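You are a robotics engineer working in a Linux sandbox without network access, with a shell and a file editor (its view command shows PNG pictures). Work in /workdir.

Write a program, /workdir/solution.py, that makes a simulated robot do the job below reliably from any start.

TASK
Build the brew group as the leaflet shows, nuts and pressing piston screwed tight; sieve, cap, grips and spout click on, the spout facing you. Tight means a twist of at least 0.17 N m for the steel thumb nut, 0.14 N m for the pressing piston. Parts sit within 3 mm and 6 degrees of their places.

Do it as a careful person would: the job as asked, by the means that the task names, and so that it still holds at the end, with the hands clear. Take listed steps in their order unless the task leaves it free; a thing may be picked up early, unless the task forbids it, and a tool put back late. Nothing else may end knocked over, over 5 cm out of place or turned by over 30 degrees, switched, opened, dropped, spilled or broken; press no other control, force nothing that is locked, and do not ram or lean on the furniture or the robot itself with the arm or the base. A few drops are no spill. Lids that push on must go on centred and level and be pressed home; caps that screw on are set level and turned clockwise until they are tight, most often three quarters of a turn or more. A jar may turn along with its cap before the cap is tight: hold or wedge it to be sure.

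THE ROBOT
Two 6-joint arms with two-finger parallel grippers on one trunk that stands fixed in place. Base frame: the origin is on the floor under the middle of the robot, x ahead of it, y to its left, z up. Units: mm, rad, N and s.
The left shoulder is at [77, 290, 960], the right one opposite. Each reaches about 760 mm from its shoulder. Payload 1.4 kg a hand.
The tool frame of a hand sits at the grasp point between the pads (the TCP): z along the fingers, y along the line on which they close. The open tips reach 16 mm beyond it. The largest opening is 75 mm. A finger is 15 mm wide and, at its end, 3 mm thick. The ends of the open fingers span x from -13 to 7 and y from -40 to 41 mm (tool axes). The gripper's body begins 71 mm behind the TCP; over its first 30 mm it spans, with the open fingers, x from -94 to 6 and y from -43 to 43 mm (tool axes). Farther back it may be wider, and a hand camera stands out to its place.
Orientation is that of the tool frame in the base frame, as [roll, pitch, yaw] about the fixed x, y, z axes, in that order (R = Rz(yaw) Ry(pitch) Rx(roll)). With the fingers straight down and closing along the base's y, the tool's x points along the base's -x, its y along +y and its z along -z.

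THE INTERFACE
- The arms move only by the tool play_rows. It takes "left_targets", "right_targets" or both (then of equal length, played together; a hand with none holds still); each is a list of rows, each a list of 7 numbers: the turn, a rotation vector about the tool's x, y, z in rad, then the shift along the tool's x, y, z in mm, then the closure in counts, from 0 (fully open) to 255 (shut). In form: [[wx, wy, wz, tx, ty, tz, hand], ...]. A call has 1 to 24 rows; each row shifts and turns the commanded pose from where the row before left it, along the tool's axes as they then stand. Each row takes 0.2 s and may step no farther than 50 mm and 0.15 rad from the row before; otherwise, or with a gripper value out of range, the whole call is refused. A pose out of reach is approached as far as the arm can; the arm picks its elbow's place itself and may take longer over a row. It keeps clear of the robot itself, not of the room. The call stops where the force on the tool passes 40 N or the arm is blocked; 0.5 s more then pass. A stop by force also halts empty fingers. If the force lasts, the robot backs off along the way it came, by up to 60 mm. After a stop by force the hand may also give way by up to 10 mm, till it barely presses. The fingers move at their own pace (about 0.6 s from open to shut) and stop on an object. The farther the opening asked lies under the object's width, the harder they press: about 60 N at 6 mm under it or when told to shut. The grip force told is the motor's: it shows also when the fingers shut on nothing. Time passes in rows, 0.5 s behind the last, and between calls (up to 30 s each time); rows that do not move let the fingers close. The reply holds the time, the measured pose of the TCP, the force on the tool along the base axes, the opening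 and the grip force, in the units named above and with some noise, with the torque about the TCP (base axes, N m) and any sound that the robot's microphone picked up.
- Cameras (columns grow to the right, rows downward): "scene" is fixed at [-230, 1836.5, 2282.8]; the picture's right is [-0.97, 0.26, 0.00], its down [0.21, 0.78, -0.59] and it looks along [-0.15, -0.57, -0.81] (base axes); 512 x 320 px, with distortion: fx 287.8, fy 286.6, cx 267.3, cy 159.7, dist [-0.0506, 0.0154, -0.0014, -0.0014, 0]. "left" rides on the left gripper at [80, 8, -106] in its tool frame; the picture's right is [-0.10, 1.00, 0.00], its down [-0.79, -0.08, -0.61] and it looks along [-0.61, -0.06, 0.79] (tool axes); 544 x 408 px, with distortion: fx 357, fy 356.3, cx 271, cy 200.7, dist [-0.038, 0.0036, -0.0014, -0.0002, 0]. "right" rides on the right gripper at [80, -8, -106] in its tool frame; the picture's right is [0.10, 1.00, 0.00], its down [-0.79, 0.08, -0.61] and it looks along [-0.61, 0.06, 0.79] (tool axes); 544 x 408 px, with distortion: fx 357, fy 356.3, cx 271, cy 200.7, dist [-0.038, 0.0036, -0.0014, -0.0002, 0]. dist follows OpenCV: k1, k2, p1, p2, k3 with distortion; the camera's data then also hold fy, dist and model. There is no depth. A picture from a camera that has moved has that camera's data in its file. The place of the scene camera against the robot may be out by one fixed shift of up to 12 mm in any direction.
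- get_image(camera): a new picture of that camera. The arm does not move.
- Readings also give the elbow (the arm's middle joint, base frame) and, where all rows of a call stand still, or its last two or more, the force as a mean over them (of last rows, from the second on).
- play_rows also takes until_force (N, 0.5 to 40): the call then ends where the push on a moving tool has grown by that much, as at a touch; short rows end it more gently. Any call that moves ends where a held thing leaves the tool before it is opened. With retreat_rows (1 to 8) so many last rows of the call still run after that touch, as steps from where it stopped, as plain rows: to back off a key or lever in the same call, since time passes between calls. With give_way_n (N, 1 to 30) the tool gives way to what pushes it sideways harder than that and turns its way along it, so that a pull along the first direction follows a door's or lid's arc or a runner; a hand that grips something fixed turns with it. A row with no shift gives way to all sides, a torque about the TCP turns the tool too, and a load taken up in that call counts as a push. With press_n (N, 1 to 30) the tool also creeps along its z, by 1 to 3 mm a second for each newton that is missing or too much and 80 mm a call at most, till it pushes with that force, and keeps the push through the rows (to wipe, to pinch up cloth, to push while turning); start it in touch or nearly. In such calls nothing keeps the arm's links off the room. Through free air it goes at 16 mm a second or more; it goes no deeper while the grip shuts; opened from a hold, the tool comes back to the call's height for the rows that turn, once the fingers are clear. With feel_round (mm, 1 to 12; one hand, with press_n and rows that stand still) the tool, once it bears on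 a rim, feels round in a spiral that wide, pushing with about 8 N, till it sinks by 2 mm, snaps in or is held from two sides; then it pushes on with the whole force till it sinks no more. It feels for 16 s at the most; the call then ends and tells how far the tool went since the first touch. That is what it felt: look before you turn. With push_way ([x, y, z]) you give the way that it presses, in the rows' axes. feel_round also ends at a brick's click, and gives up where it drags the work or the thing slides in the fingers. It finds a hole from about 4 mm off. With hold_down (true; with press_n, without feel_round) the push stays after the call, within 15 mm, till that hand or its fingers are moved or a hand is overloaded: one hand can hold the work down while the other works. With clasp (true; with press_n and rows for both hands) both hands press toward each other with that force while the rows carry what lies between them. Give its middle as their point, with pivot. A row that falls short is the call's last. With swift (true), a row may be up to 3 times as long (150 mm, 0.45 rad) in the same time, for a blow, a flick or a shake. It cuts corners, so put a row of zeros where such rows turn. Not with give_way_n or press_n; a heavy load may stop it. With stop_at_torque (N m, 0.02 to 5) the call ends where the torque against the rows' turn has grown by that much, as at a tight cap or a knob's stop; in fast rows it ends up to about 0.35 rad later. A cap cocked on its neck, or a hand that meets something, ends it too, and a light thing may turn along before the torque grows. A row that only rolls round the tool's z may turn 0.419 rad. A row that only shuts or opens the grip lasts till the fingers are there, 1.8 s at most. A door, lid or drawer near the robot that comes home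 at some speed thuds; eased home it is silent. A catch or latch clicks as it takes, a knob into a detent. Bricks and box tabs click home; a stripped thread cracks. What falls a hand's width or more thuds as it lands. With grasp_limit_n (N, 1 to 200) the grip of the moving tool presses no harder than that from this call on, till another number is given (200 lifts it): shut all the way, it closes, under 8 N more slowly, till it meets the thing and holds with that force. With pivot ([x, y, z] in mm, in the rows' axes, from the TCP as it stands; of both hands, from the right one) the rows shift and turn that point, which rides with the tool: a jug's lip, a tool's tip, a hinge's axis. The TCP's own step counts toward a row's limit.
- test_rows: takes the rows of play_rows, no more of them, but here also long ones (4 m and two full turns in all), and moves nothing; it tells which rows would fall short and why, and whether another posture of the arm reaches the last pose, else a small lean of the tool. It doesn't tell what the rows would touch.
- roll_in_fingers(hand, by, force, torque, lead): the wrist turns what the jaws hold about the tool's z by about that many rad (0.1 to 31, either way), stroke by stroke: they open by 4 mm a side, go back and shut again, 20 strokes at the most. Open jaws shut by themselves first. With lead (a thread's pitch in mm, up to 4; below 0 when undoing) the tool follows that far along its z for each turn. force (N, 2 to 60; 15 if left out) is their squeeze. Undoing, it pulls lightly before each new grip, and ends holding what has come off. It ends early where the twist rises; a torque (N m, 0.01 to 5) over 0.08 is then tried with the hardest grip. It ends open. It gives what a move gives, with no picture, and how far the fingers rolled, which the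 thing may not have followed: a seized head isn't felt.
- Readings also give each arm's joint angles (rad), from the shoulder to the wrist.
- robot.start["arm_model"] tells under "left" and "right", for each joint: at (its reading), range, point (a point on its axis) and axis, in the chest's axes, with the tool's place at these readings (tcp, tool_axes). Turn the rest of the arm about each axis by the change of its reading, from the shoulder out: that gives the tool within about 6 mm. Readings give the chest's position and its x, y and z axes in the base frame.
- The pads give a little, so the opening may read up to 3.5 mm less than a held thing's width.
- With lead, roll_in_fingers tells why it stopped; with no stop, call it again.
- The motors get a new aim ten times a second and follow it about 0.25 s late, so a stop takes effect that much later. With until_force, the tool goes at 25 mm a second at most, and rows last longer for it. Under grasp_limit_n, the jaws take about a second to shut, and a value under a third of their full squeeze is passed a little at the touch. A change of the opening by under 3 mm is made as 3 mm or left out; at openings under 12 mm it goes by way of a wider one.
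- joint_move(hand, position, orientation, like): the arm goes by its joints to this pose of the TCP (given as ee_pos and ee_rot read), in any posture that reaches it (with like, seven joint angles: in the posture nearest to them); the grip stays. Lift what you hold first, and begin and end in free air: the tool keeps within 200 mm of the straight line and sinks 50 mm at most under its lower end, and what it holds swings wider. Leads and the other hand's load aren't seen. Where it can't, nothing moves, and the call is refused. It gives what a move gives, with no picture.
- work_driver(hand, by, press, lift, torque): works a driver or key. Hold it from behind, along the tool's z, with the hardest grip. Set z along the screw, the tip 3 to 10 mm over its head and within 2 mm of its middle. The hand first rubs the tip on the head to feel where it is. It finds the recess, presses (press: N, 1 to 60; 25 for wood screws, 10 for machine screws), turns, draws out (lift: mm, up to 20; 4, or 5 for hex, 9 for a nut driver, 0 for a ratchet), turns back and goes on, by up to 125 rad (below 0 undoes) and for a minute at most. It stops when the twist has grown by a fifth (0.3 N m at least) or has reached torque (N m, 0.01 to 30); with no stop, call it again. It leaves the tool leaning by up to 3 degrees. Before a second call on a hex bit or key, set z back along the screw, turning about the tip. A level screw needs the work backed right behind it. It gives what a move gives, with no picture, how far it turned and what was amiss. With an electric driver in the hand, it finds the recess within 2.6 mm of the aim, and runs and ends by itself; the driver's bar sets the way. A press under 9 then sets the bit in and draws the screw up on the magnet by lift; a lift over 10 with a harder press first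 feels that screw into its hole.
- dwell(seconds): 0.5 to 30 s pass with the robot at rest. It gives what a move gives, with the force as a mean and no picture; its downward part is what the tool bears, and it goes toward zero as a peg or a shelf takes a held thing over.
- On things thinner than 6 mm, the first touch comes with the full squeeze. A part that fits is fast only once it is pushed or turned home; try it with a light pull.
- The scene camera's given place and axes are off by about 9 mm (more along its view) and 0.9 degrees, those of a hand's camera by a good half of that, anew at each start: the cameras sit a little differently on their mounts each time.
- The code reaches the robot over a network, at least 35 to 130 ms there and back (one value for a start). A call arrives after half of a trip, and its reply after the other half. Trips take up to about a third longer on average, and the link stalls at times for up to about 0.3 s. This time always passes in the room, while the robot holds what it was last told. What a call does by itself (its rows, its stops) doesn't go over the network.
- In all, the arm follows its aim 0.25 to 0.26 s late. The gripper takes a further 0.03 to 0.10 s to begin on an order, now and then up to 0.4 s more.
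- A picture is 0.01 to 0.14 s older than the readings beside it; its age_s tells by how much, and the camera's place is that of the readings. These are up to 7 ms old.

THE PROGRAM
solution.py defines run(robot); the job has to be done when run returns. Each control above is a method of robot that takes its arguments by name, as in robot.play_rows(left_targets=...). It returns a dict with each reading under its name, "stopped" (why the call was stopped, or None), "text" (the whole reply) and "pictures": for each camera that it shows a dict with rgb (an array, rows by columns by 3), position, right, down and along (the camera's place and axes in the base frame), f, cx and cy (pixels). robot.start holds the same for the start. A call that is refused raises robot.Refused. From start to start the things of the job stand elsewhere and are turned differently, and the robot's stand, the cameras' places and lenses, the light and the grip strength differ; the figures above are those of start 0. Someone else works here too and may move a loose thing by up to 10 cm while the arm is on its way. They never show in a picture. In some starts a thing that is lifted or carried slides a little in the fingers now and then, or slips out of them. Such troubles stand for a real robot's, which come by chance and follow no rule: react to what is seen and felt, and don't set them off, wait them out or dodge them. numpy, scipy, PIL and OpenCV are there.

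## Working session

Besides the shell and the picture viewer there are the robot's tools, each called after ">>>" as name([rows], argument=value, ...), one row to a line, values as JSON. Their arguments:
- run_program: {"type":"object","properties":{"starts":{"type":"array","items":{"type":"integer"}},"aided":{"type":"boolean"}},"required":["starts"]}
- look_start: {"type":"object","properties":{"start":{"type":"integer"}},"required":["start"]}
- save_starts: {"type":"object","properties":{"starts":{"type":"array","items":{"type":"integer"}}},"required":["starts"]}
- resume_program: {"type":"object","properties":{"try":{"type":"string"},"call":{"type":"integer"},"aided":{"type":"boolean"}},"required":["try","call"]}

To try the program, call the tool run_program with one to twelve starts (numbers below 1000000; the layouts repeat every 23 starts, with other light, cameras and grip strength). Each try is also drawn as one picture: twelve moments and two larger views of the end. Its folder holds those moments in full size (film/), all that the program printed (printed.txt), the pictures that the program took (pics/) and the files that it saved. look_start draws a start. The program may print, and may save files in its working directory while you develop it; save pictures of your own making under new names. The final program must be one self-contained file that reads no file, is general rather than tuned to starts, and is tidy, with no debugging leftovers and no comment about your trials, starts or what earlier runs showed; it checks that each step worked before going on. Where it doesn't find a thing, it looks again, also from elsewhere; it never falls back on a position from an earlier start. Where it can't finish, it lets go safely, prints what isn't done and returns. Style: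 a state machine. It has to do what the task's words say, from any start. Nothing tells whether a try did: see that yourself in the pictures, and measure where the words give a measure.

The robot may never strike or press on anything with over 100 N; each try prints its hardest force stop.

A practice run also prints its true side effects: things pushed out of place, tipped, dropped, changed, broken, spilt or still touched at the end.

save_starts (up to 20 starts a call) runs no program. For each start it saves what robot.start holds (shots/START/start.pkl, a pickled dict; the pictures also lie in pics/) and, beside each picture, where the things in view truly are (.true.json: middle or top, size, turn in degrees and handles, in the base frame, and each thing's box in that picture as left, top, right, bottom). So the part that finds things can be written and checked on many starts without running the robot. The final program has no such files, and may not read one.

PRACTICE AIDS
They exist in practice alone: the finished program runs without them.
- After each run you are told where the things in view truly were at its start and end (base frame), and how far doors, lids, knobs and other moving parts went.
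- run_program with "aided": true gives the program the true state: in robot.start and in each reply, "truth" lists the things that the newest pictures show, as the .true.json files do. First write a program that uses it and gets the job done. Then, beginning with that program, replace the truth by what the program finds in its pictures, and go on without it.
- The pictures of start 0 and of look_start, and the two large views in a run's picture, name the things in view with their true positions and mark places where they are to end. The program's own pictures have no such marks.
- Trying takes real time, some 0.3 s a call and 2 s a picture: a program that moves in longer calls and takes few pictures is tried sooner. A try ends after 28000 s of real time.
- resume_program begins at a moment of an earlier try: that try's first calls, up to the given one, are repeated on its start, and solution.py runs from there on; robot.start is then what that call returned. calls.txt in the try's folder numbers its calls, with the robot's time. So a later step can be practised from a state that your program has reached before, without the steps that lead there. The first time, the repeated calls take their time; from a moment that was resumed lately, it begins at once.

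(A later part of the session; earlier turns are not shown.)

View /workdir/pics/a.png

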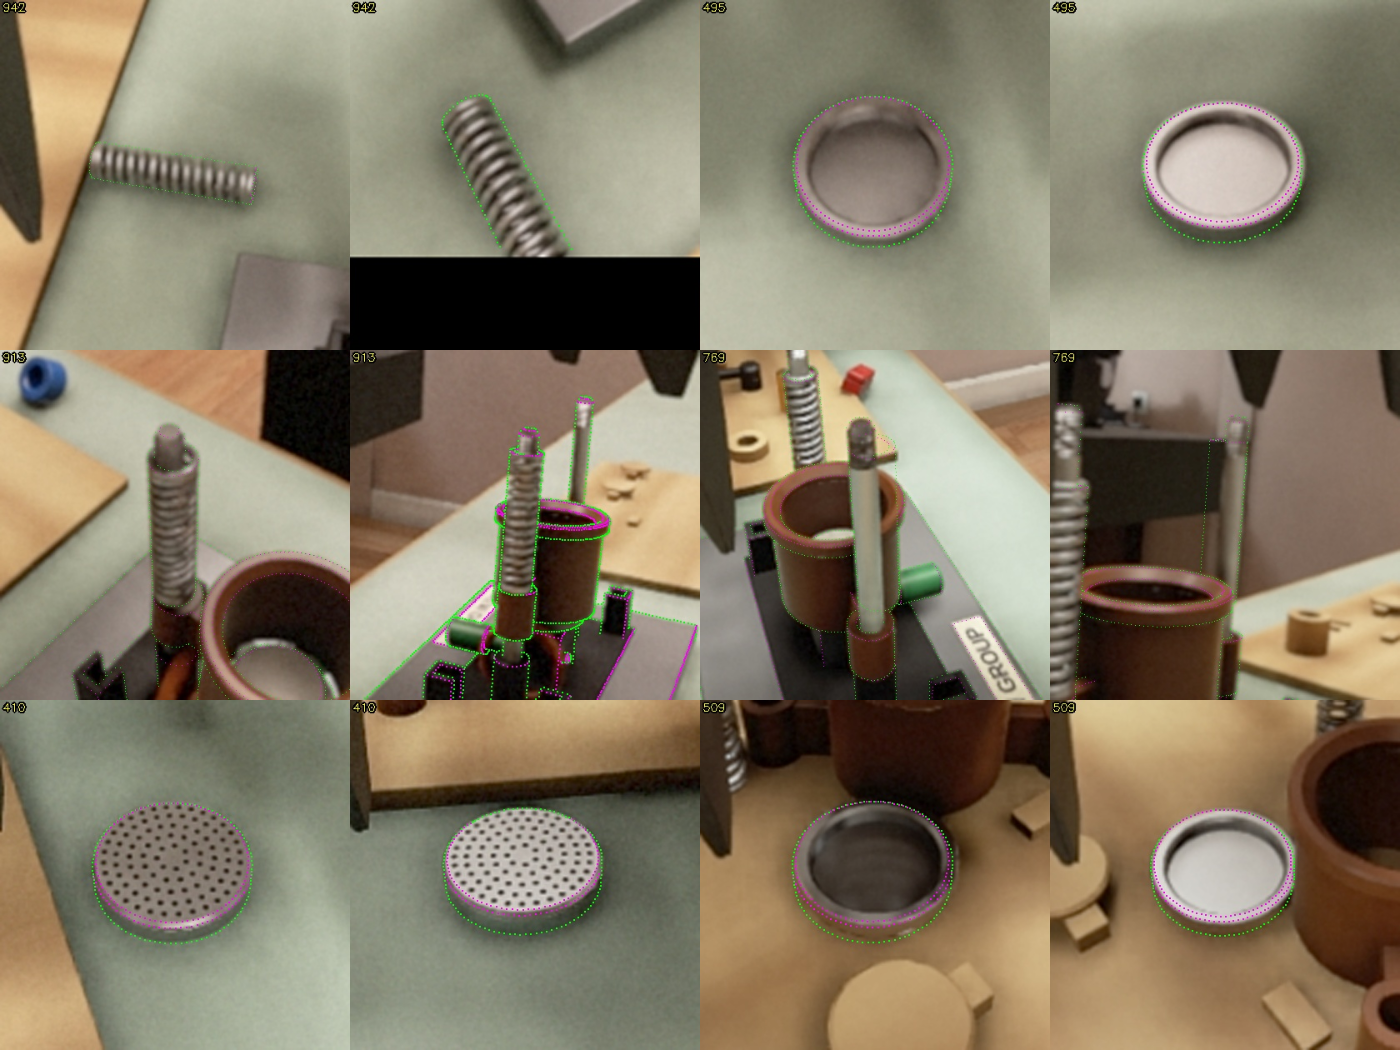

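```bash
cd /workdir; wc -l src/*; cat src/i_find.py
```

```text
   102 src/a_base.py
   220 src/b_solid.py
    50 src/c1_gripper.py
   152 src/c2_parts.py
    36 src/c3_steps.py
   216 src/d_vision.py
    72 src/e_kinematics.py
   314 src/f_arm.py
    63 src/g_bench.py
   203 src/h_eyes.py
   324 src/i_find.py
   142 src/j_space.py
   275 src/k_grasp.py
    53 src/l_drag.py
    67 src/l_screw.py
   606 src/m_worker.py
   247 src/n_job.py
    86 src/z_dev.py
  3228 total
# ---------------------------------------------------------------- finding things

LYING_FLAT, LYING_ANYHOW = sigmas((5, 5, 0.1), (0.1, 0.1, 12)), sigmas((5, 5, 2), (8, 8, 12))
FOUND = 0.42  # the likeness from which a match counts
NEARBY = np.array([(x, y, 0) for x in range(-8, 9) for y in range(-8, 9) if np.hypot(x, y) < 8.5])
JOLTS = RANDOM.uniform(-6, 6, (400, 3))
PERCHES = {"base": list(itertools.product((-69, -23, 23, 69), (-44, 0, 44), [10.2])), "head plate": [(x, 0, 6.4) for x in (-48, 0, 48)]}
ROUND_A_PERCH = 1.5 * np.array(list(itertools.product(range(-16, 17), range(-16, 17), [0])))
IN_HOLDER, TUMBLED = sigmas((2, 2, 0.1), 1), sigmas(5, 14)


def painted(kind, points):
    """Which points of a part bear its telling colour."""
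    return points[:, 2] > (31 if kind == "locking pin" else -1)


@functools.cache
def probes(kind, count=48):
    """Points spread evenly over a part's coloured faces."""
    cloud = SOLIDS[kind].cloud[painted(kind, SOLIDS[kind].cloud)]
    chosen, gaps = [], np.linalg.norm(cloud - cloud.mean(0), axis=1) + 1000
    for _ in range(count):
        chosen.append(cloud[gaps.argmax()])
        gaps = np.minimum(gaps, np.linalg.norm(cloud - chosen[-1], axis=1))
    return np.array(chosen)


def colour_bits(kind):
    return sum(1 << list(COLOURS).index(name) for name in PAINT[kind])


def lean_of(kind, T):
    upright = T[..., 2, 2].clip(-1, 1)
    return np.arccos(abs(upright) if kind in EITHER_WAY_UP else upright)


def likeness(kind, shot, view, item):
    """How well a picture bears out a fitted part (0 to 1), and the number of edge points that tell."""
    edges = view.edges(item, 200)
    if len(edges[0]) < 10:
        return 0.0, 0
    _, pixels, normals = view.traced(item, edges)
    miss, clear = shot.picture.nearest_edges(pixels, normals, 2)
    on_edge = np.average(clear * np.exp(-(miss / 1.2) ** 2), weights=np.where(edges[3], 1, 0.4))
    rim = edges[3] & painted(kind, edges[0])
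    if kind == "thumb nut":  # its flank mirrors what lies round it
        rim &= (edges[0] - item.solid.middle) @ chained(item.links)[2, :3] > 2.5
    eye = apply(inv(chained(item.links)), chained(view.camera)[:3, 3])
    beside = edges[0] + 1.5 * edges[2]
    rim[rim] = ~item.solid.hides((2 * beside - eye)[rim], eye)
    inside, outside = shot.colours_at([pixels - 2 * normals, pixels + 2.5 * normals], PAINT[kind])
    return (on_edge + ((inside - outside) * rim).sum() / (rim.sum() + 3)) / 2, len(pixels)


def edge_likeness(kind, shot, view, item):
    return view.support(item, False)


def mean_likeness(kind, item, shots, views):
    """The likeness of a part at the build. There the colour tells nothing of bright metal, and little of a grip in the hand's shade."""
    def mean(measures):
        scores, counts = np.transpose(measures)
        return scores @ counts / (counts.sum() + 3)

    by_edges = mean([view.support(item, False) for view in views])
    if "light" in PAINT[kind]:
        return by_edges
    with_colour = mean([likeness(kind, shot, view, item) for shot, view in zip(shots, views)])
    return min(by_edges, 2 * with_colour - 0.2) if kind == "grip" else with_colour


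def best_move(item, views, moves):
    """Of some small moves of an item, the one that lays it best on the edges of the pictures; and its score."""
    middle, scores, count = apply(chained(item.links), item.solid.middle), np.zeros(len(moves)), 10
    for view in views:
        edges = view.edges(item, 90)
        if len(edges[0]) > 5:
            _, pixels, normals = view.traced(item, edges)
            places = view.picture.project(apply(inv(chained(view.camera)), middle + np.r_[moves, [0 * Z]]))
            field = view.picture.sample((places[:-1] - places[-1])[:, None] + pixels, view.picture.field(1.2))
            scores, count = scores + field.reshape(len(moves), -1) @ doubled(normals).ravel(), count + len(pixels)
    return scores.max() / count, moves[scores.argmax()]


def fit_anew(kind, item, shots, views, spread):
    """Fits the second link of an item again from the best of many starts, all else held. Tells whether that was clearly better."""
    anchor, link, *rest = item.links
    trial = Shown(item.solid, [Link(anchor.T), link, *rest])
    alone = [View(view.picture, [Link(chained(view.camera))], [trial] + view.in_front_of(item)) for view in views]
    best, starts = (mean_likeness(kind, item, shots, views) + 0.04, None), []
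    turns = [RANDOM.choice([0.3, 1]) * RANDOM.uniform(-2, 2, 3) * spread[3:] for _ in range(8 if best[0] > 0.55 else 40)]
    swivels = [angle * DEG * Z for angle in range(0, 360, 6) if kind == "spout" and not rest]
    rolls = [angle * DEG * chained(rest)[:3, 1] for angle in (0, -15, 15, 90, 180, 270)[:6 if rest else 3] if kind == "grip"]
    for vector in rolls or turns + swivels:
        trial.links[1] = Link(link.prior @ pose(R=rot(vector)))
        score, move = best_move(trial, alone, (RANDOM.uniform(-2, 2, (500, 3)) * spread[:3]) @ (anchor.T @ link.prior)[:3, :3].T)
        starts.append((score, pose(move @ anchor.T[:3, :3]) @ trial.links[1].T))
    for _, T in heapq.nlargest(len(rolls) or 2 + len(starts) // 10, starts, first):
        trial.links[1] = Link(T, 4 * inv(link.information))
        fit(alone, (5, 4, 3, 2, 1.5), 120)
        best = max(best, (mean_likeness(kind, trial, shots, alone), trial.links[1].T), key=first)
    if best[1] is not None:
        trace('  anew', kind, best[0], offset(link.T, best[1]) * [1, 1, 1, 57, 57, 57])
        link.T = link.prior = best[1]
    return best[1] is not None


def fit_thing(kind, T, shots, others, spread, reaches=(6, 5, 4, 3, 2, 1.5), riders=(), measure=likeness):
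    """Fits a part near a pose to some pictures, with the things that ride on it. Gives its likeness and pose."""
    middle, things = apply(T, SOLIDS[kind].middle), [Thing(kind, np.eye(4)), *riders]
    place = Link(pose(middle), spread)
    items = [Shown(thing.solid, [place, Link(pose(-middle) @ T @ thing.T)]) for thing in things]
    views = [shot.view(items + shot.screens(others, middle, SOLIDS[kind].radius), Link(shot.tool, sigmas(0.25, 0.02)))
             for shot in shots]
    fit(views, reaches, 160)
    scores, counts, distances = np.transpose([(*measure(thing.kind, shot, view, item), np.linalg.norm(shot.camera[:3, 3] - middle))
                                              for shot, view in zip(shots, views) for thing, item in zip(things, items)])
    counts *= (300 / distances) ** 2
    return scores @ counts / (counts.sum() + 10), chained(items[0].links)


def fit_by_colour(kind, T, shots):
    """Draws a large part from afar onto the outline of its colour."""
    item = Shown(SOLIDS[kind], [Link(pose(T[:3, 3]), LYING_FLAT), Link(pose(R=T[:3, :3]))])
    views = [shot.view([item]) for shot in shots]
    for shot, view in zip(shots, views):
        view.picture = ColourPicture(shot, PAINT[kind], {"table", "wood"} - {*PAINT[kind]})
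    fit(views, (30, 30, 20, 20, 12, 12, 7), 160)
    return chained(item.links)


def label_contrast(T, shots):
    """How much print the pictures show where the base, in this pose, has its label."""
    points = apply(T, list(itertools.product(np.arange(-80, -12.0), (-55, -53, -51, -49), [10.4])))
    contrasts = []
    for shot in shots:
        seen = (shot.at(points, shot.free) > 0) & ~shot.view([Thing("base", T).shown()]).hidden(points)
        if seen.mean() > 0.4:
            grey = shot.at(points[seen], shot.picture.smooth).mean(1)
            contrasts.append(np.ptp(np.percentile(grey, (20, 80))) / grey.mean())
    return np.median(contrasts) if contrasts else 0.1


def refit_base(T, shots, others, riders):
    """Likeness and pose of the base near a pose."""
    starts = [fit_by_colour("base", T, shots), *[T @ turn(Z, yaw * DEG) for yaw in (0, -9, 9)]]
    return max((fit_thing("base", T, shots, others, LYING_FLAT, (12, 9, 7, 5, 3, 2, 1.5), riders) for T in starts), key=first)


class Search:
    """Looks for things in a set of pictures: by their colours first, then by their edges."""

    def __init__(self, bench, shots, known):
        self.bench, self.shots, self.known, self.votes = bench, shots, [], {}
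        self.ours = {shot: shot.free & ~on_plan(bench.foreign, shot.floor_points(4)).repeat(4, 0).repeat(4, 1) for shot in shots}
        self.taken = {shot: np.zeros(shot.free.shape, np.uint16) for shot in shots}
        for thing in known:
            self.add(thing)

    def add(self, thing):
        """Marks where a known thing, with its colours, covers the pictures."""
        self.known.append(thing)
        for shot in self.shots:
            self.taken[shot][shot.covered_by(thing)] |= colour_bits(thing.kind)

    def seek(self, kind):
        """Notes for each pixel how much it speaks for a kind of part, and how much it tells at all."""
        for shot, ours in self.ours.items():
            colour = sum(shot.palette[name] for name in PAINT[kind]) * ours * (self.taken[shot] & colour_bits(kind) == 0)
            self.votes[shot] = np.dstack([colour, np.maximum(colour, ours * np.uint8(np.where(self.taken[shot], 50, 255)))])

    def evidence(self, points, shots):
        """The share of the pictures that show the colour sought at each point."""
        votes = sum(np.float32(shot.at(points, self.votes[shot])) for shot in shots)
        return votes[..., 0] / (votes[..., 1] + 75)

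    def best_shots(self, point, radius, reach=1500):
        """Near and clear views of a place from different sides; none unless there are two."""
        points = point + 0.5 * radius * np.array(list(itertools.product((-1, 0, 1), (-1, 0, 1), [0])))
        ways = np.array([shot.camera[:3, 3] - point for shot in self.shots])
        worth = np.array([shot.at(points, self.votes[shot])[:, 1].mean() / 255 for shot in self.shots]) / np.linalg.norm(ways, axis=1)
        chosen = []
        while len(chosen) < 4 and worth.max() > 1 / reach:
            chosen.append(worth.argmax())
            worth *= (0.5 + np.linalg.norm(unit(ways) - unit(ways[chosen[-1]]), axis=1)).clip(0, 1)
            worth[chosen] = 0
        return [self.shots[k] for k in chosen if len(chosen) > 1]

    def spots(self, kind, count, near, within, height):
        """Where the colour of a part is densest, up to a height."""
        solid, ground = SOLIDS[kind], self.bench.ground(PLAN)[..., None] - TABLE
        levels = [self.evidence(PLAN + (ground + z) * Z, self.shots) for z in np.arange(7, np.clip(height, 8, 60), 13)]
        density = cv2.GaussianBlur(sum(np.power(levels, 3)), (0, 0), np.median(solid.half) / 1.5 / CELL)
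        density[self.bench.foreign | ~IN_REACH | (np.linalg.norm(PLAN[..., :2] - near[:2], axis=2) > within)] = 0
        for _ in range(count):
            peak = np.unravel_index(density.argmax(), density.shape)
            if density[peak] > 0.015:
                yield PLAN[peak] + ground[peak] * Z
            density[np.linalg.norm(PLAN - PLAN[peak], axis=2) < solid.radius + 10] = 0

    def best_cover(self, kind, T, reach, yaws, shots):
        """Of the poses round T, the one that covers most of the colour sought."""
        points = apply(T, probes(kind))
        centre, span = points.mean(0), np.linspace(-reach, reach, 5)
        moves = np.array([shift(x, y) @ pose(centre) for x in span for y in span])[:, None]
        moves = (moves @ np.array([turn(Z, yaw * DEG) @ pose(-centre) for yaw in yaws])).reshape(-1, 4, 4)
        cover = (self.evidence(points @ moves[:, :3, :3].transpose(0, 2, 1) + moves[:, None, :3, 3], shots) ** 2).mean(1)
        return cover.max(), moves[cover.argmax()] @ T

    def guesses(self, kind, spot, shots):
        """The likeliest poses near a spot, over all the ways that a part can lie."""
        radius, found = SOLIDS[kind].radius, []
        around = spot + radius * np.array(list(itertools.product(*[np.linspace(-0.6, 0.6, 9)] * 2, [0])))
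        levels = np.arange(self.bench.ground(around).min(), 757, 7.7) if self.bench.uneven(around) else spot[2:]
        for rest in rests(kind):
            yaws = np.arange(0, 360 / len(symmetries(kind)) if abs(rest[2, 2]) > 0.99 else 360, 15)
            centred = pose((spot - apply(rest, probes(kind)).mean(0)) * [1, 1, 0]) @ rest
            for sector, level in itertools.product(np.array_split(yaws, -(-len(yaws) // 12)), levels):
                _, T = self.best_cover(kind, shift(z=level) @ centred, 3 + radius / 4, sector, shots)
                cover, T = self.best_cover(kind, T, 1 + radius / 12, (-5, 0, 5), shots)
                found.append((cover * (1 - 0.06 * lean_of(kind, T)), T))
        found.sort(key=first, reverse=True)
        return [T for cover, T in found[:6] if cover > max(0.06, 0.75 * found[0][0])]

    def fitted(self, kind, T, shots):
        """A guess fitted as it lies flat, or as it leans where there is something to lean on."""
        reaches = (6, 5, 4, 3, 2, 1.5)
        if SOLIDS[kind].radius > 50:
            T, reaches = fit_by_colour(kind, T, shots), (9, 7) + reaches
        else:
            thing = Thing(kind, T)
            views = [shot.view(shot.screens(self.known, thing.middle, thing.solid.radius)) for shot in shots]
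            T, reaches = pose(best_move(thing.shown(), views, NEARBY)[1]) @ T, reaches[1:]
        score, T = fit_thing(kind, T, shots, self.known, LYING_FLAT, reaches)
        points = apply(T, SOLIDS[kind].cloud)
        if kind != "base" and self.bench.uneven(points):
            aside = [0 * X, 5 * X, -5 * X, 5 * Y, -5 * Y] if SOLIDS[kind].radius > 50 else [0 * X]
            starts = [T] + [self.bench.dropped(kind, pose(move) @ T) for move in aside]
            leaning = max((fit_thing(kind, T, shots, self.known, LYING_ANYHOW, (6, 6) + reaches) for T in starts), key=first)
            score, T = leaning if leaning[0] > score + 0.03 else (score, T)
        elif abs(points[:, 2].min() - self.bench.ground(points).min()) > 4:
            score -= 0.3
        return score - 0.03 * lean_of(kind, T) * (kind != "locking pin"), T

    def tumbled(self, kind, spot, shots):
        """Fits from the best of many poses near a spot, for a part that may lie anyhow and on anything."""
        radius, starts = SOLIDS[kind].radius, []
        views = [shot.view(shot.screens(self.known, spot, radius)) for shot in shots]
        for k, rest in zip(range(300), itertools.cycle(rests(kind))):
            T = turn(Z, RANDOM.uniform(0, 2 * np.pi)) @ pose(R=rot(RANDOM.normal(0, 0.3, 3) * (k >= 130))) @ rest
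            T = pose((spot - apply(T, probes(kind)).mean(0)) * [1, 1, 0]) @ T
            cloud = apply(T, SOLIDS[kind].extremes)
            T = shift(z=spot[2] - cloud[:, 2].min() + RANDOM.uniform(-8 * (spot[2] > TABLE), 12) * (k >= 130)) @ T
            _, T = self.best_cover(kind, T, 3 + radius / 3, [0], shots)
            score, move = best_move(Thing(kind, T).shown(), views, JOLTS if k >= 130 else NEARBY)
            starts.append((score * self.evidence(apply(T, probes(kind)) + move, shots).mean(), pose(move) @ T))
        for _, T in heapq.nlargest(6, starts, first):
            score, T = fit_thing(kind, T, shots, self.known, TUMBLED, (7, 6, 5, 4, 3, 2, 1.5))
            yield score - 0.05 - 0.3 * self.unsupported(kind, T), T

    def unsupported(self, kind, T):
        """Whether a part in this pose would hover, or be sunk into something."""
        cloud = apply(T, SOLIDS[kind].cloud)
        gaps = [thing.solid.distance(apply(inv(thing.T), cloud[::4])).min() for thing in self.known]
        return abs(min((cloud[:, 2] - self.bench.ground(cloud)).min(), *gaps)) > 4

    def unexplained(self, shot):
        """A view of only those edges in a picture that no known thing accounts for."""
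        view, known = shot.view([thing.shown() for thing in self.known]), np.zeros_like(shot.free)
        for item in view.shown[:len(self.known)]:
            columns, rows = view.traced(item, view.edges(item, 5000))[1].round().astype(int).T
            known[rows, columns] = 1
        picture = copy.copy(shot.picture)
        picture.fields = {0: shot.picture.field(0) * (shot.free > cv2.dilate(known, np.ones((5, 5))))[..., None]}
        return View(picture, view.camera)

    def perched(self, kind, near, within):
        """Fits for a part that has fallen on the base or the head plate. A grey one shows there only by its edges."""
        grey, unexplained, starts = PAINT[kind][0] in ("light", "dark"), functools.cache(self.unexplained), []
        for spot in [apply(thing.T, point) for thing in self.known for point in np.array(PERCHES.get(thing.kind, []))]:
            shots = self.best_shots(spot, 30, reach=2500) if np.linalg.norm((spot - near)[:2]) < within + 30 else []
            for rest in rests(kind) if shots else ():
                for yaw in np.arange(0, 360 / len(symmetries(kind)) if abs(rest[2, 2]) > 0.99 else 360, 15):
                    T = standing(*spot, yaw * DEG) @ rest
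                    score, move = best_move(Thing(kind, T).shown(), [unexplained(shot) for shot in shots], ROUND_A_PERCH)
                    starts.append((score * (grey or self.evidence(apply(T, probes(kind)) + move, shots).mean()), pose(move) @ T, shots))
        for _, T, shots in heapq.nlargest(6, starts, first):
            score, T = fit_thing(kind, T, shots, self.known, TUMBLED, measure=edge_likeness if grey else likeness)
            trace('   perched', kind, _, score, Thing(kind, T).middle, lean_of(kind, T) / DEG, self.unsupported(kind, T), level=2)
            yield score - (0.15 if grey else 0.05) - 0.3 * self.unsupported(kind, T), T

    def find(self, kind, near=np.zeros(3), within=2000, hint=None):
        """The likeness and pose of the best match for a part: in its holder, near a hint, at rest, or else tumbled."""
        self.seek(kind)
        solid, best = SOLIDS[kind], (0.0, None)
        for T in self.bench.racked(kind):
            middle = apply(T, solid.middle)
            shots = self.best_shots(middle, solid.radius)
            vacant = all(np.linalg.norm(thing.middle - middle) > 15 for thing in self.known)
            if shots and vacant and np.linalg.norm((middle - near)[:2]) < within:
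                score, T = fit_thing(kind, T, shots, self.known, IN_HOLDER)
                best = max(best, (score + 0.15, T), key=first)
        if hint is not None and best[0] < 0.55 and (shots := self.best_shots(apply(hint, solid.middle), solid.radius)):
            best = max(best, self.fitted(kind, hint, shots), key=first)
        for thorough, count, height, enough in ((False, 7, 2 * solid.half[2], 0.55), (True, 3, 2 * solid.radius + 12, FOUND)):
            for spot in self.spots(kind, count, near, within, height) if best[0] < enough else ():
                if best[0] < enough + 0.05 and (shots := self.best_shots(spot + solid.radius / 3 * Z, solid.radius)):
                    fits = self.tumbled(kind, spot, shots) if thorough else [self.fitted(kind, T, shots) for T in self.guesses(kind, spot, shots)]
                    fits = list(fits); trace('     ', kind, spot, len(shots), [(round(s, 2), round(lean_of(kind, T) / DEG)) for s, T in fits], level=2)
                    best = max([best, *fits], key=first)
        if best[0] < FOUND and kind != "base":
            best = max([best, *self.perched(kind, near, within)], key=first)
        return self.side_up(*best) if kind == "grip" and best[0] > 0.25 else best

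    def side_up(self, score, T):
        """Tells which side of a grip is up: all four give much the same outline."""
        middle = SOLIDS["grip"].middle
        shots = self.best_shots(apply(T, middle), SOLIDS["grip"].radius)
        rolled = [T @ pose(middle) @ turn(Y, angle * DEG) @ pose(-middle) for angle in range(0, 360, 90) if shots]
        fits = [fit_thing("grip", start, shots, self.known, sigmas(2, 4), (4, 3, 2, 1.5)) for start in rolled]
        worth = [found[0] - 0.02 * (found[1][2, 2] < -0.5) for found in fits]
        return max([score, *worth]), fits[np.argmax(worth)][1] if fits and np.argmax(worth) else T
```

```bash
cd /workdir; cat src/n_job.py
```

```text
# ---------------------------------------------------------------- the job, as a state machine

SQUEEZE = {"piston ring": 12}
PATIENCE = 20  # how often a state may be entered for one step


class Job:
    """Each state is a method that gives the name of the next one."""

    def __init__(self, robot):
        self.worker, self.steps, self.state = Worker(robot), list(STEPS), "survey"
        self.thing, self.move, self.direct, self.seat, self.side_views = None, None, False, None, []
        self.visits, self.faults = collections.Counter(), []

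    def run(self):
        while self.state:
            trace_state(self)
            self.visits[self.state] += 1
            try:
                self.state = getattr(self, self.state)() if self.visits[self.state] <= PATIENCE else "finish"
            except (Trouble, ValueError, self.worker.body.robot.Refused) as trouble:
                print("Trouble: %s." % trouble)
                self.state = "survey" if self.state == "survey" else "recover"

    def survey(self):
        self.worker.take_stock(self.steps)
        return "choose"

    def search(self):
        if self.visits["search"] > 5:
            return "finish"
        self.worker.search(self.steps)
        return "choose"

    def stand(self, step):
        """Where the base is to stand for a step: near the robot, but at first with room for the pin in front of it."""
        bench = self.worker.bench
        ahead = 464 if step.kind in ("ejector piston", "locking pin") else np.clip(bench.near_edge + 42, 366, 385)
        middle = np.mean([board.T[1, 3] for board in bench.boards])
        return standing(ahead, middle - np.clip(middle, -15, 15), TABLE, -np.pi / 2)

    def base_is_placed(self):
        stand = self.stand(self.steps[0])
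        leeway = [30, 24, 12 * DEG] if stand[0, 3] > 400 else [16, 11, 3.5 * DEG]
        return (abs(offset(stand, self.worker.base.T)[[0, 1, 5]]) < leeway).all()

    def handling(self, thing):
        step = next(step for step in self.steps[:1] + STEPS if step.kind == thing.kind)
        seat = self.stand(step) @ step.seat if self.state == "clear_way" else self.worker.seat_of(step)
        return Handling(self.worker.arms, self.worker.bench, thing, step, seat)

    def lane(self, points):
        """How far points are from the way of the base to its last stand."""
        corners = [T[:2, 3] for T in (self.worker.base.T, self.stand(self.steps[0]), self.stand(self.steps[-1]))]
        line = np.linspace(corners[:2], corners[1:], 8).reshape(-1, 2)
        return np.linalg.norm(points[..., None, :2] - line, axis=-1).min(-1)

    def clear_way(self):
        worker = self.worker
        for thing in worker.loose:
            cloud = thing.cloud
            if (self.lane(cloud) < np.where(worker.bench.ground(cloud) > TABLE, 0, 145)).any():
                if not worker.inspect(thing):
                    continue
                allowed = self.lane(PLAN) > 190 + thing.solid.radius
                if move := self.handling(thing).detour(allowed):
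                    if worker.take(thing, move):
                        worker.put_down(move)
                    return "clear_way"
        return "place_base"

    def place_base(self):
        self.worker.look_at_base()
        if self.base_is_placed():
            return "choose"
        self.worker.drag_base(self.stand(self.steps[0]))
        return "place_base"

    def choose(self):
        if not self.steps:
            return "face"
        if len(self.worker.built) < 3 and not self.base_is_placed():
            return "clear_way"
        parts = [thing for thing in self.worker.loose if thing.kind == self.steps[0].kind]
        if not parts:
            return "search"
        self.thing = min(parts, key=lambda thing: np.linalg.norm(thing.middle - self.worker.base.middle))
        return "fetch"

    def fetch(self):
        worker, thing = self.worker, self.thing
        self.seat, self.side_views, self.direct = None, [], False
        if (self.visits["fetch"] > 1 or not worker.bench.in_rack(thing)) and not worker.inspect(thing):
            return "search"
        handling = self.handling(thing)
        self.move, self.direct = handling.next_move()
        if self.move and not self.direct and self.visits["lay_down"] % 3 == 2:
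            self.move = handling.anyhow() or self.move
        trace_move(self.move, self.direct)
        if self.move is None or len(thing.misses) > 4 * (1 + self.visits["shove"]):
            return "shove"
        if not worker.take(thing, self.move):
            return "fetch"
        worker.body.snapped = False
        return "present" if self.direct else "lay_down"

    def lay_down(self):
        self.worker.put_down(self.move)
        return "fetch"

    def shove(self):
        self.worker.shove(self.thing)
        return "fetch"

    def present(self):
        self.seat = self.worker.present(self.move.arm, self.steps[0], self.move.goal, self.side_views)
        return "insert"

    def insert(self):
        worker, step, arm = self.worker, self.steps[0], self.move.arm
        if worker.insert(arm, step, self.seat):
            return "release"
        worker.withdraw(arm, step, self.seat)
        return "present" if self.visits["insert"] % 3 else "recover"

    def release(self):
        worker, step, arm = self.worker, self.steps[0], self.move.arm
        height = worker.short_of(arm, self.seat) if step.torque else 0
        if step.torque:
            worker.run_on(arm)
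        worker.unhand(arm, self.thing, self.move.grasp.width)
        self.take_as_built(height)
        return "check"

    def take_as_built(self, height):
        self.worker.built[self.thing] = self.steps[0]
        self.thing.T = self.worker.seat_of(self.steps[0]) @ shift(z=height) @ self.move.goal

    def check(self):
        """Looks at the part just placed; from elsewhere too, if it does not seem to sit right."""
        worker, step, thing = self.worker, self.steps[0], self.thing
        due, ring = thing.T, thing.kind == "piston ring"
        for look, enough in enumerate((0.36, 0.36, 0.3)):
            thing.T = due
            shots = worker.fresh_views(thing) if look or ring or any(map(worker.parked, worker.arms)) else worker.glances()
            score, twist = worker.misfit(thing, shots)
            there = score > enough and (twist[2] > -2.5 or thing.kind == "spring")
            tilt = np.linalg.norm(twist[3:5 if thing.kind == "spout" else 6])
            if there and twist[2] < 2.2 + step.proud * bool(step.torque) and np.linalg.norm(twist[:2]) < 2.5 and tilt < 5 * DEG:
                if step.press and not worker.body.snapped:
                    return "regrip" if self.visits["regrip"] < 6 else self.put_up_with("has not clicked")
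                return "screw" if step.torque else "face" if thing.kind == "spout" else "done"
            if there and (look or ring and tilt > 9 * DEG):
                remedy = "tamp" if ring else "regrip"
                return remedy if self.visits[remedy] < 7 else self.put_up_with("does not sit right")
        del worker.built[thing]
        return "fetch"

    def tamp(self):
        self.worker.tamp(self.thing)
        self.thing.T = self.worker.seat_of(self.steps[0])
        return "check"

    def face(self):
        """The spout swivels at a touch: sees that it faces the robot, once it is on and again at the end."""
        worker = self.worker
        spout = next(thing for thing in worker.built if thing.kind == "spout")
        score, twist = worker.misfit(spout, worker.fresh_views(spout))
        if score < FOUND or abs(twist[5]) > 3 * DEG:
            if self.visits["face"] < 6:
                if score > FOUND:
                    worker.swivel(spout, -twist[5].clip(-1, 1))
                return "face"
            self.faults += ["The spout is not seen to face the robot."] * (not self.steps)
        return "done" if self.steps else "finish"

    def regrip(self):
        """Takes a part again that is in its seat but not home."""
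        worker, arm, thing = self.worker, self.move.arm, self.thing
        hold = self.move._replace(grasp=self.move.grasp._replace(T=inv(arm.in_hand)), opening=self.move.grasp.width + 2 * LET_GO)
        tool = thing.T @ hold.grasp.T
        if arm.leeway(arm.joints_for(tool)) < 0.04 or abs(tool[2, 1]) > 0.14:
            tool = pose(apply(tool, PAD[:3, 3]), (self.seat @ hold.grasp.T)[:3, :3]) @ inv(PAD)
        worker.travel(arm, arm.joints_for(shift(z=22) @ tool), hold.opening)
        if not worker.close_on(thing, hold, tool):
            return "check"
        del worker.built[thing]
        return "insert"

    def screw(self):
        worker, step = self.worker, self.steps[0]
        tight = worker.screw(self.thing, step)
        if tight:
            self.thing.T = worker.seat_of(step) @ shift(z=1)
        score, twist = worker.misfit(self.thing, worker.glances())
        if score < 0.25 or np.linalg.norm(twist[:2]) > 4:
            return "check"
        if tight and twist[2] < 3.2:
            return "done"
        return "screw" if self.visits["screw"] < 10 else self.put_up_with("is not tight")

    def put_up_with(self, fault):
        self.faults.append("The %s %s." % (self.thing.kind, fault))
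        return "done"

    def done(self):
        self.steps.pop(0)
        self.thing, self.seat = None, None
        self.visits.clear()
        return "choose"

    def lost_over_seat(self, arm):
        """Whether the step's part has left a hand where it may have dropped into its seat."""
        if not (self.direct and arm is self.move.arm and self.thing in self.worker.loose):
            return False
        return np.linalg.norm(offset(self.worker.seat_of(self.steps[0]), arm.tool @ arm.in_hand)[:2]) < 10

    def recover(self):
        """Frees both hands, and finds the base again."""
        worker = self.worker
        for arm in worker.arms:
            worker.body.rest(arm)
            if arm.held and self.seat is not None and worker.short_of(arm, self.seat) < self.steps[0].depth + 5:
                worker.withdraw(arm, self.steps[0], self.seat)
            elif not arm.held and arm.closure == 255:
                if self.lost_over_seat(arm):
                    self.take_as_built(self.steps[0].proud * bool(self.steps[0].torque))
                worker.let_go(arm, arm.width + 10, 25)
        worker.look_at_base()
        for arm in worker.arms:
            if arm.held:
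                arm.held.T = arm.tool @ arm.in_hand
                worker.put_down(self.handling(arm.held).to_bench() or self.handling(arm.held).anyhow())
        return "check" if self.thing in worker.built else "choose"

    def finish(self):
        """Lays down what is still held, takes the hands clear and tells what is not done."""
        worker = self.worker
        for arm in 2 * worker.arms if worker.bench else ():
            with contextlib.suppress(Trouble, ValueError, worker.body.robot.Refused):
                if arm.held:
                    worker.put_down(self.handling(arm.held).anyhow())
                worker.park(arm)
        self.faults += ["The %s is not fitted." % step.kind for step in self.steps]
        print("\n".join(self.faults) or "The brew group is built.")
```

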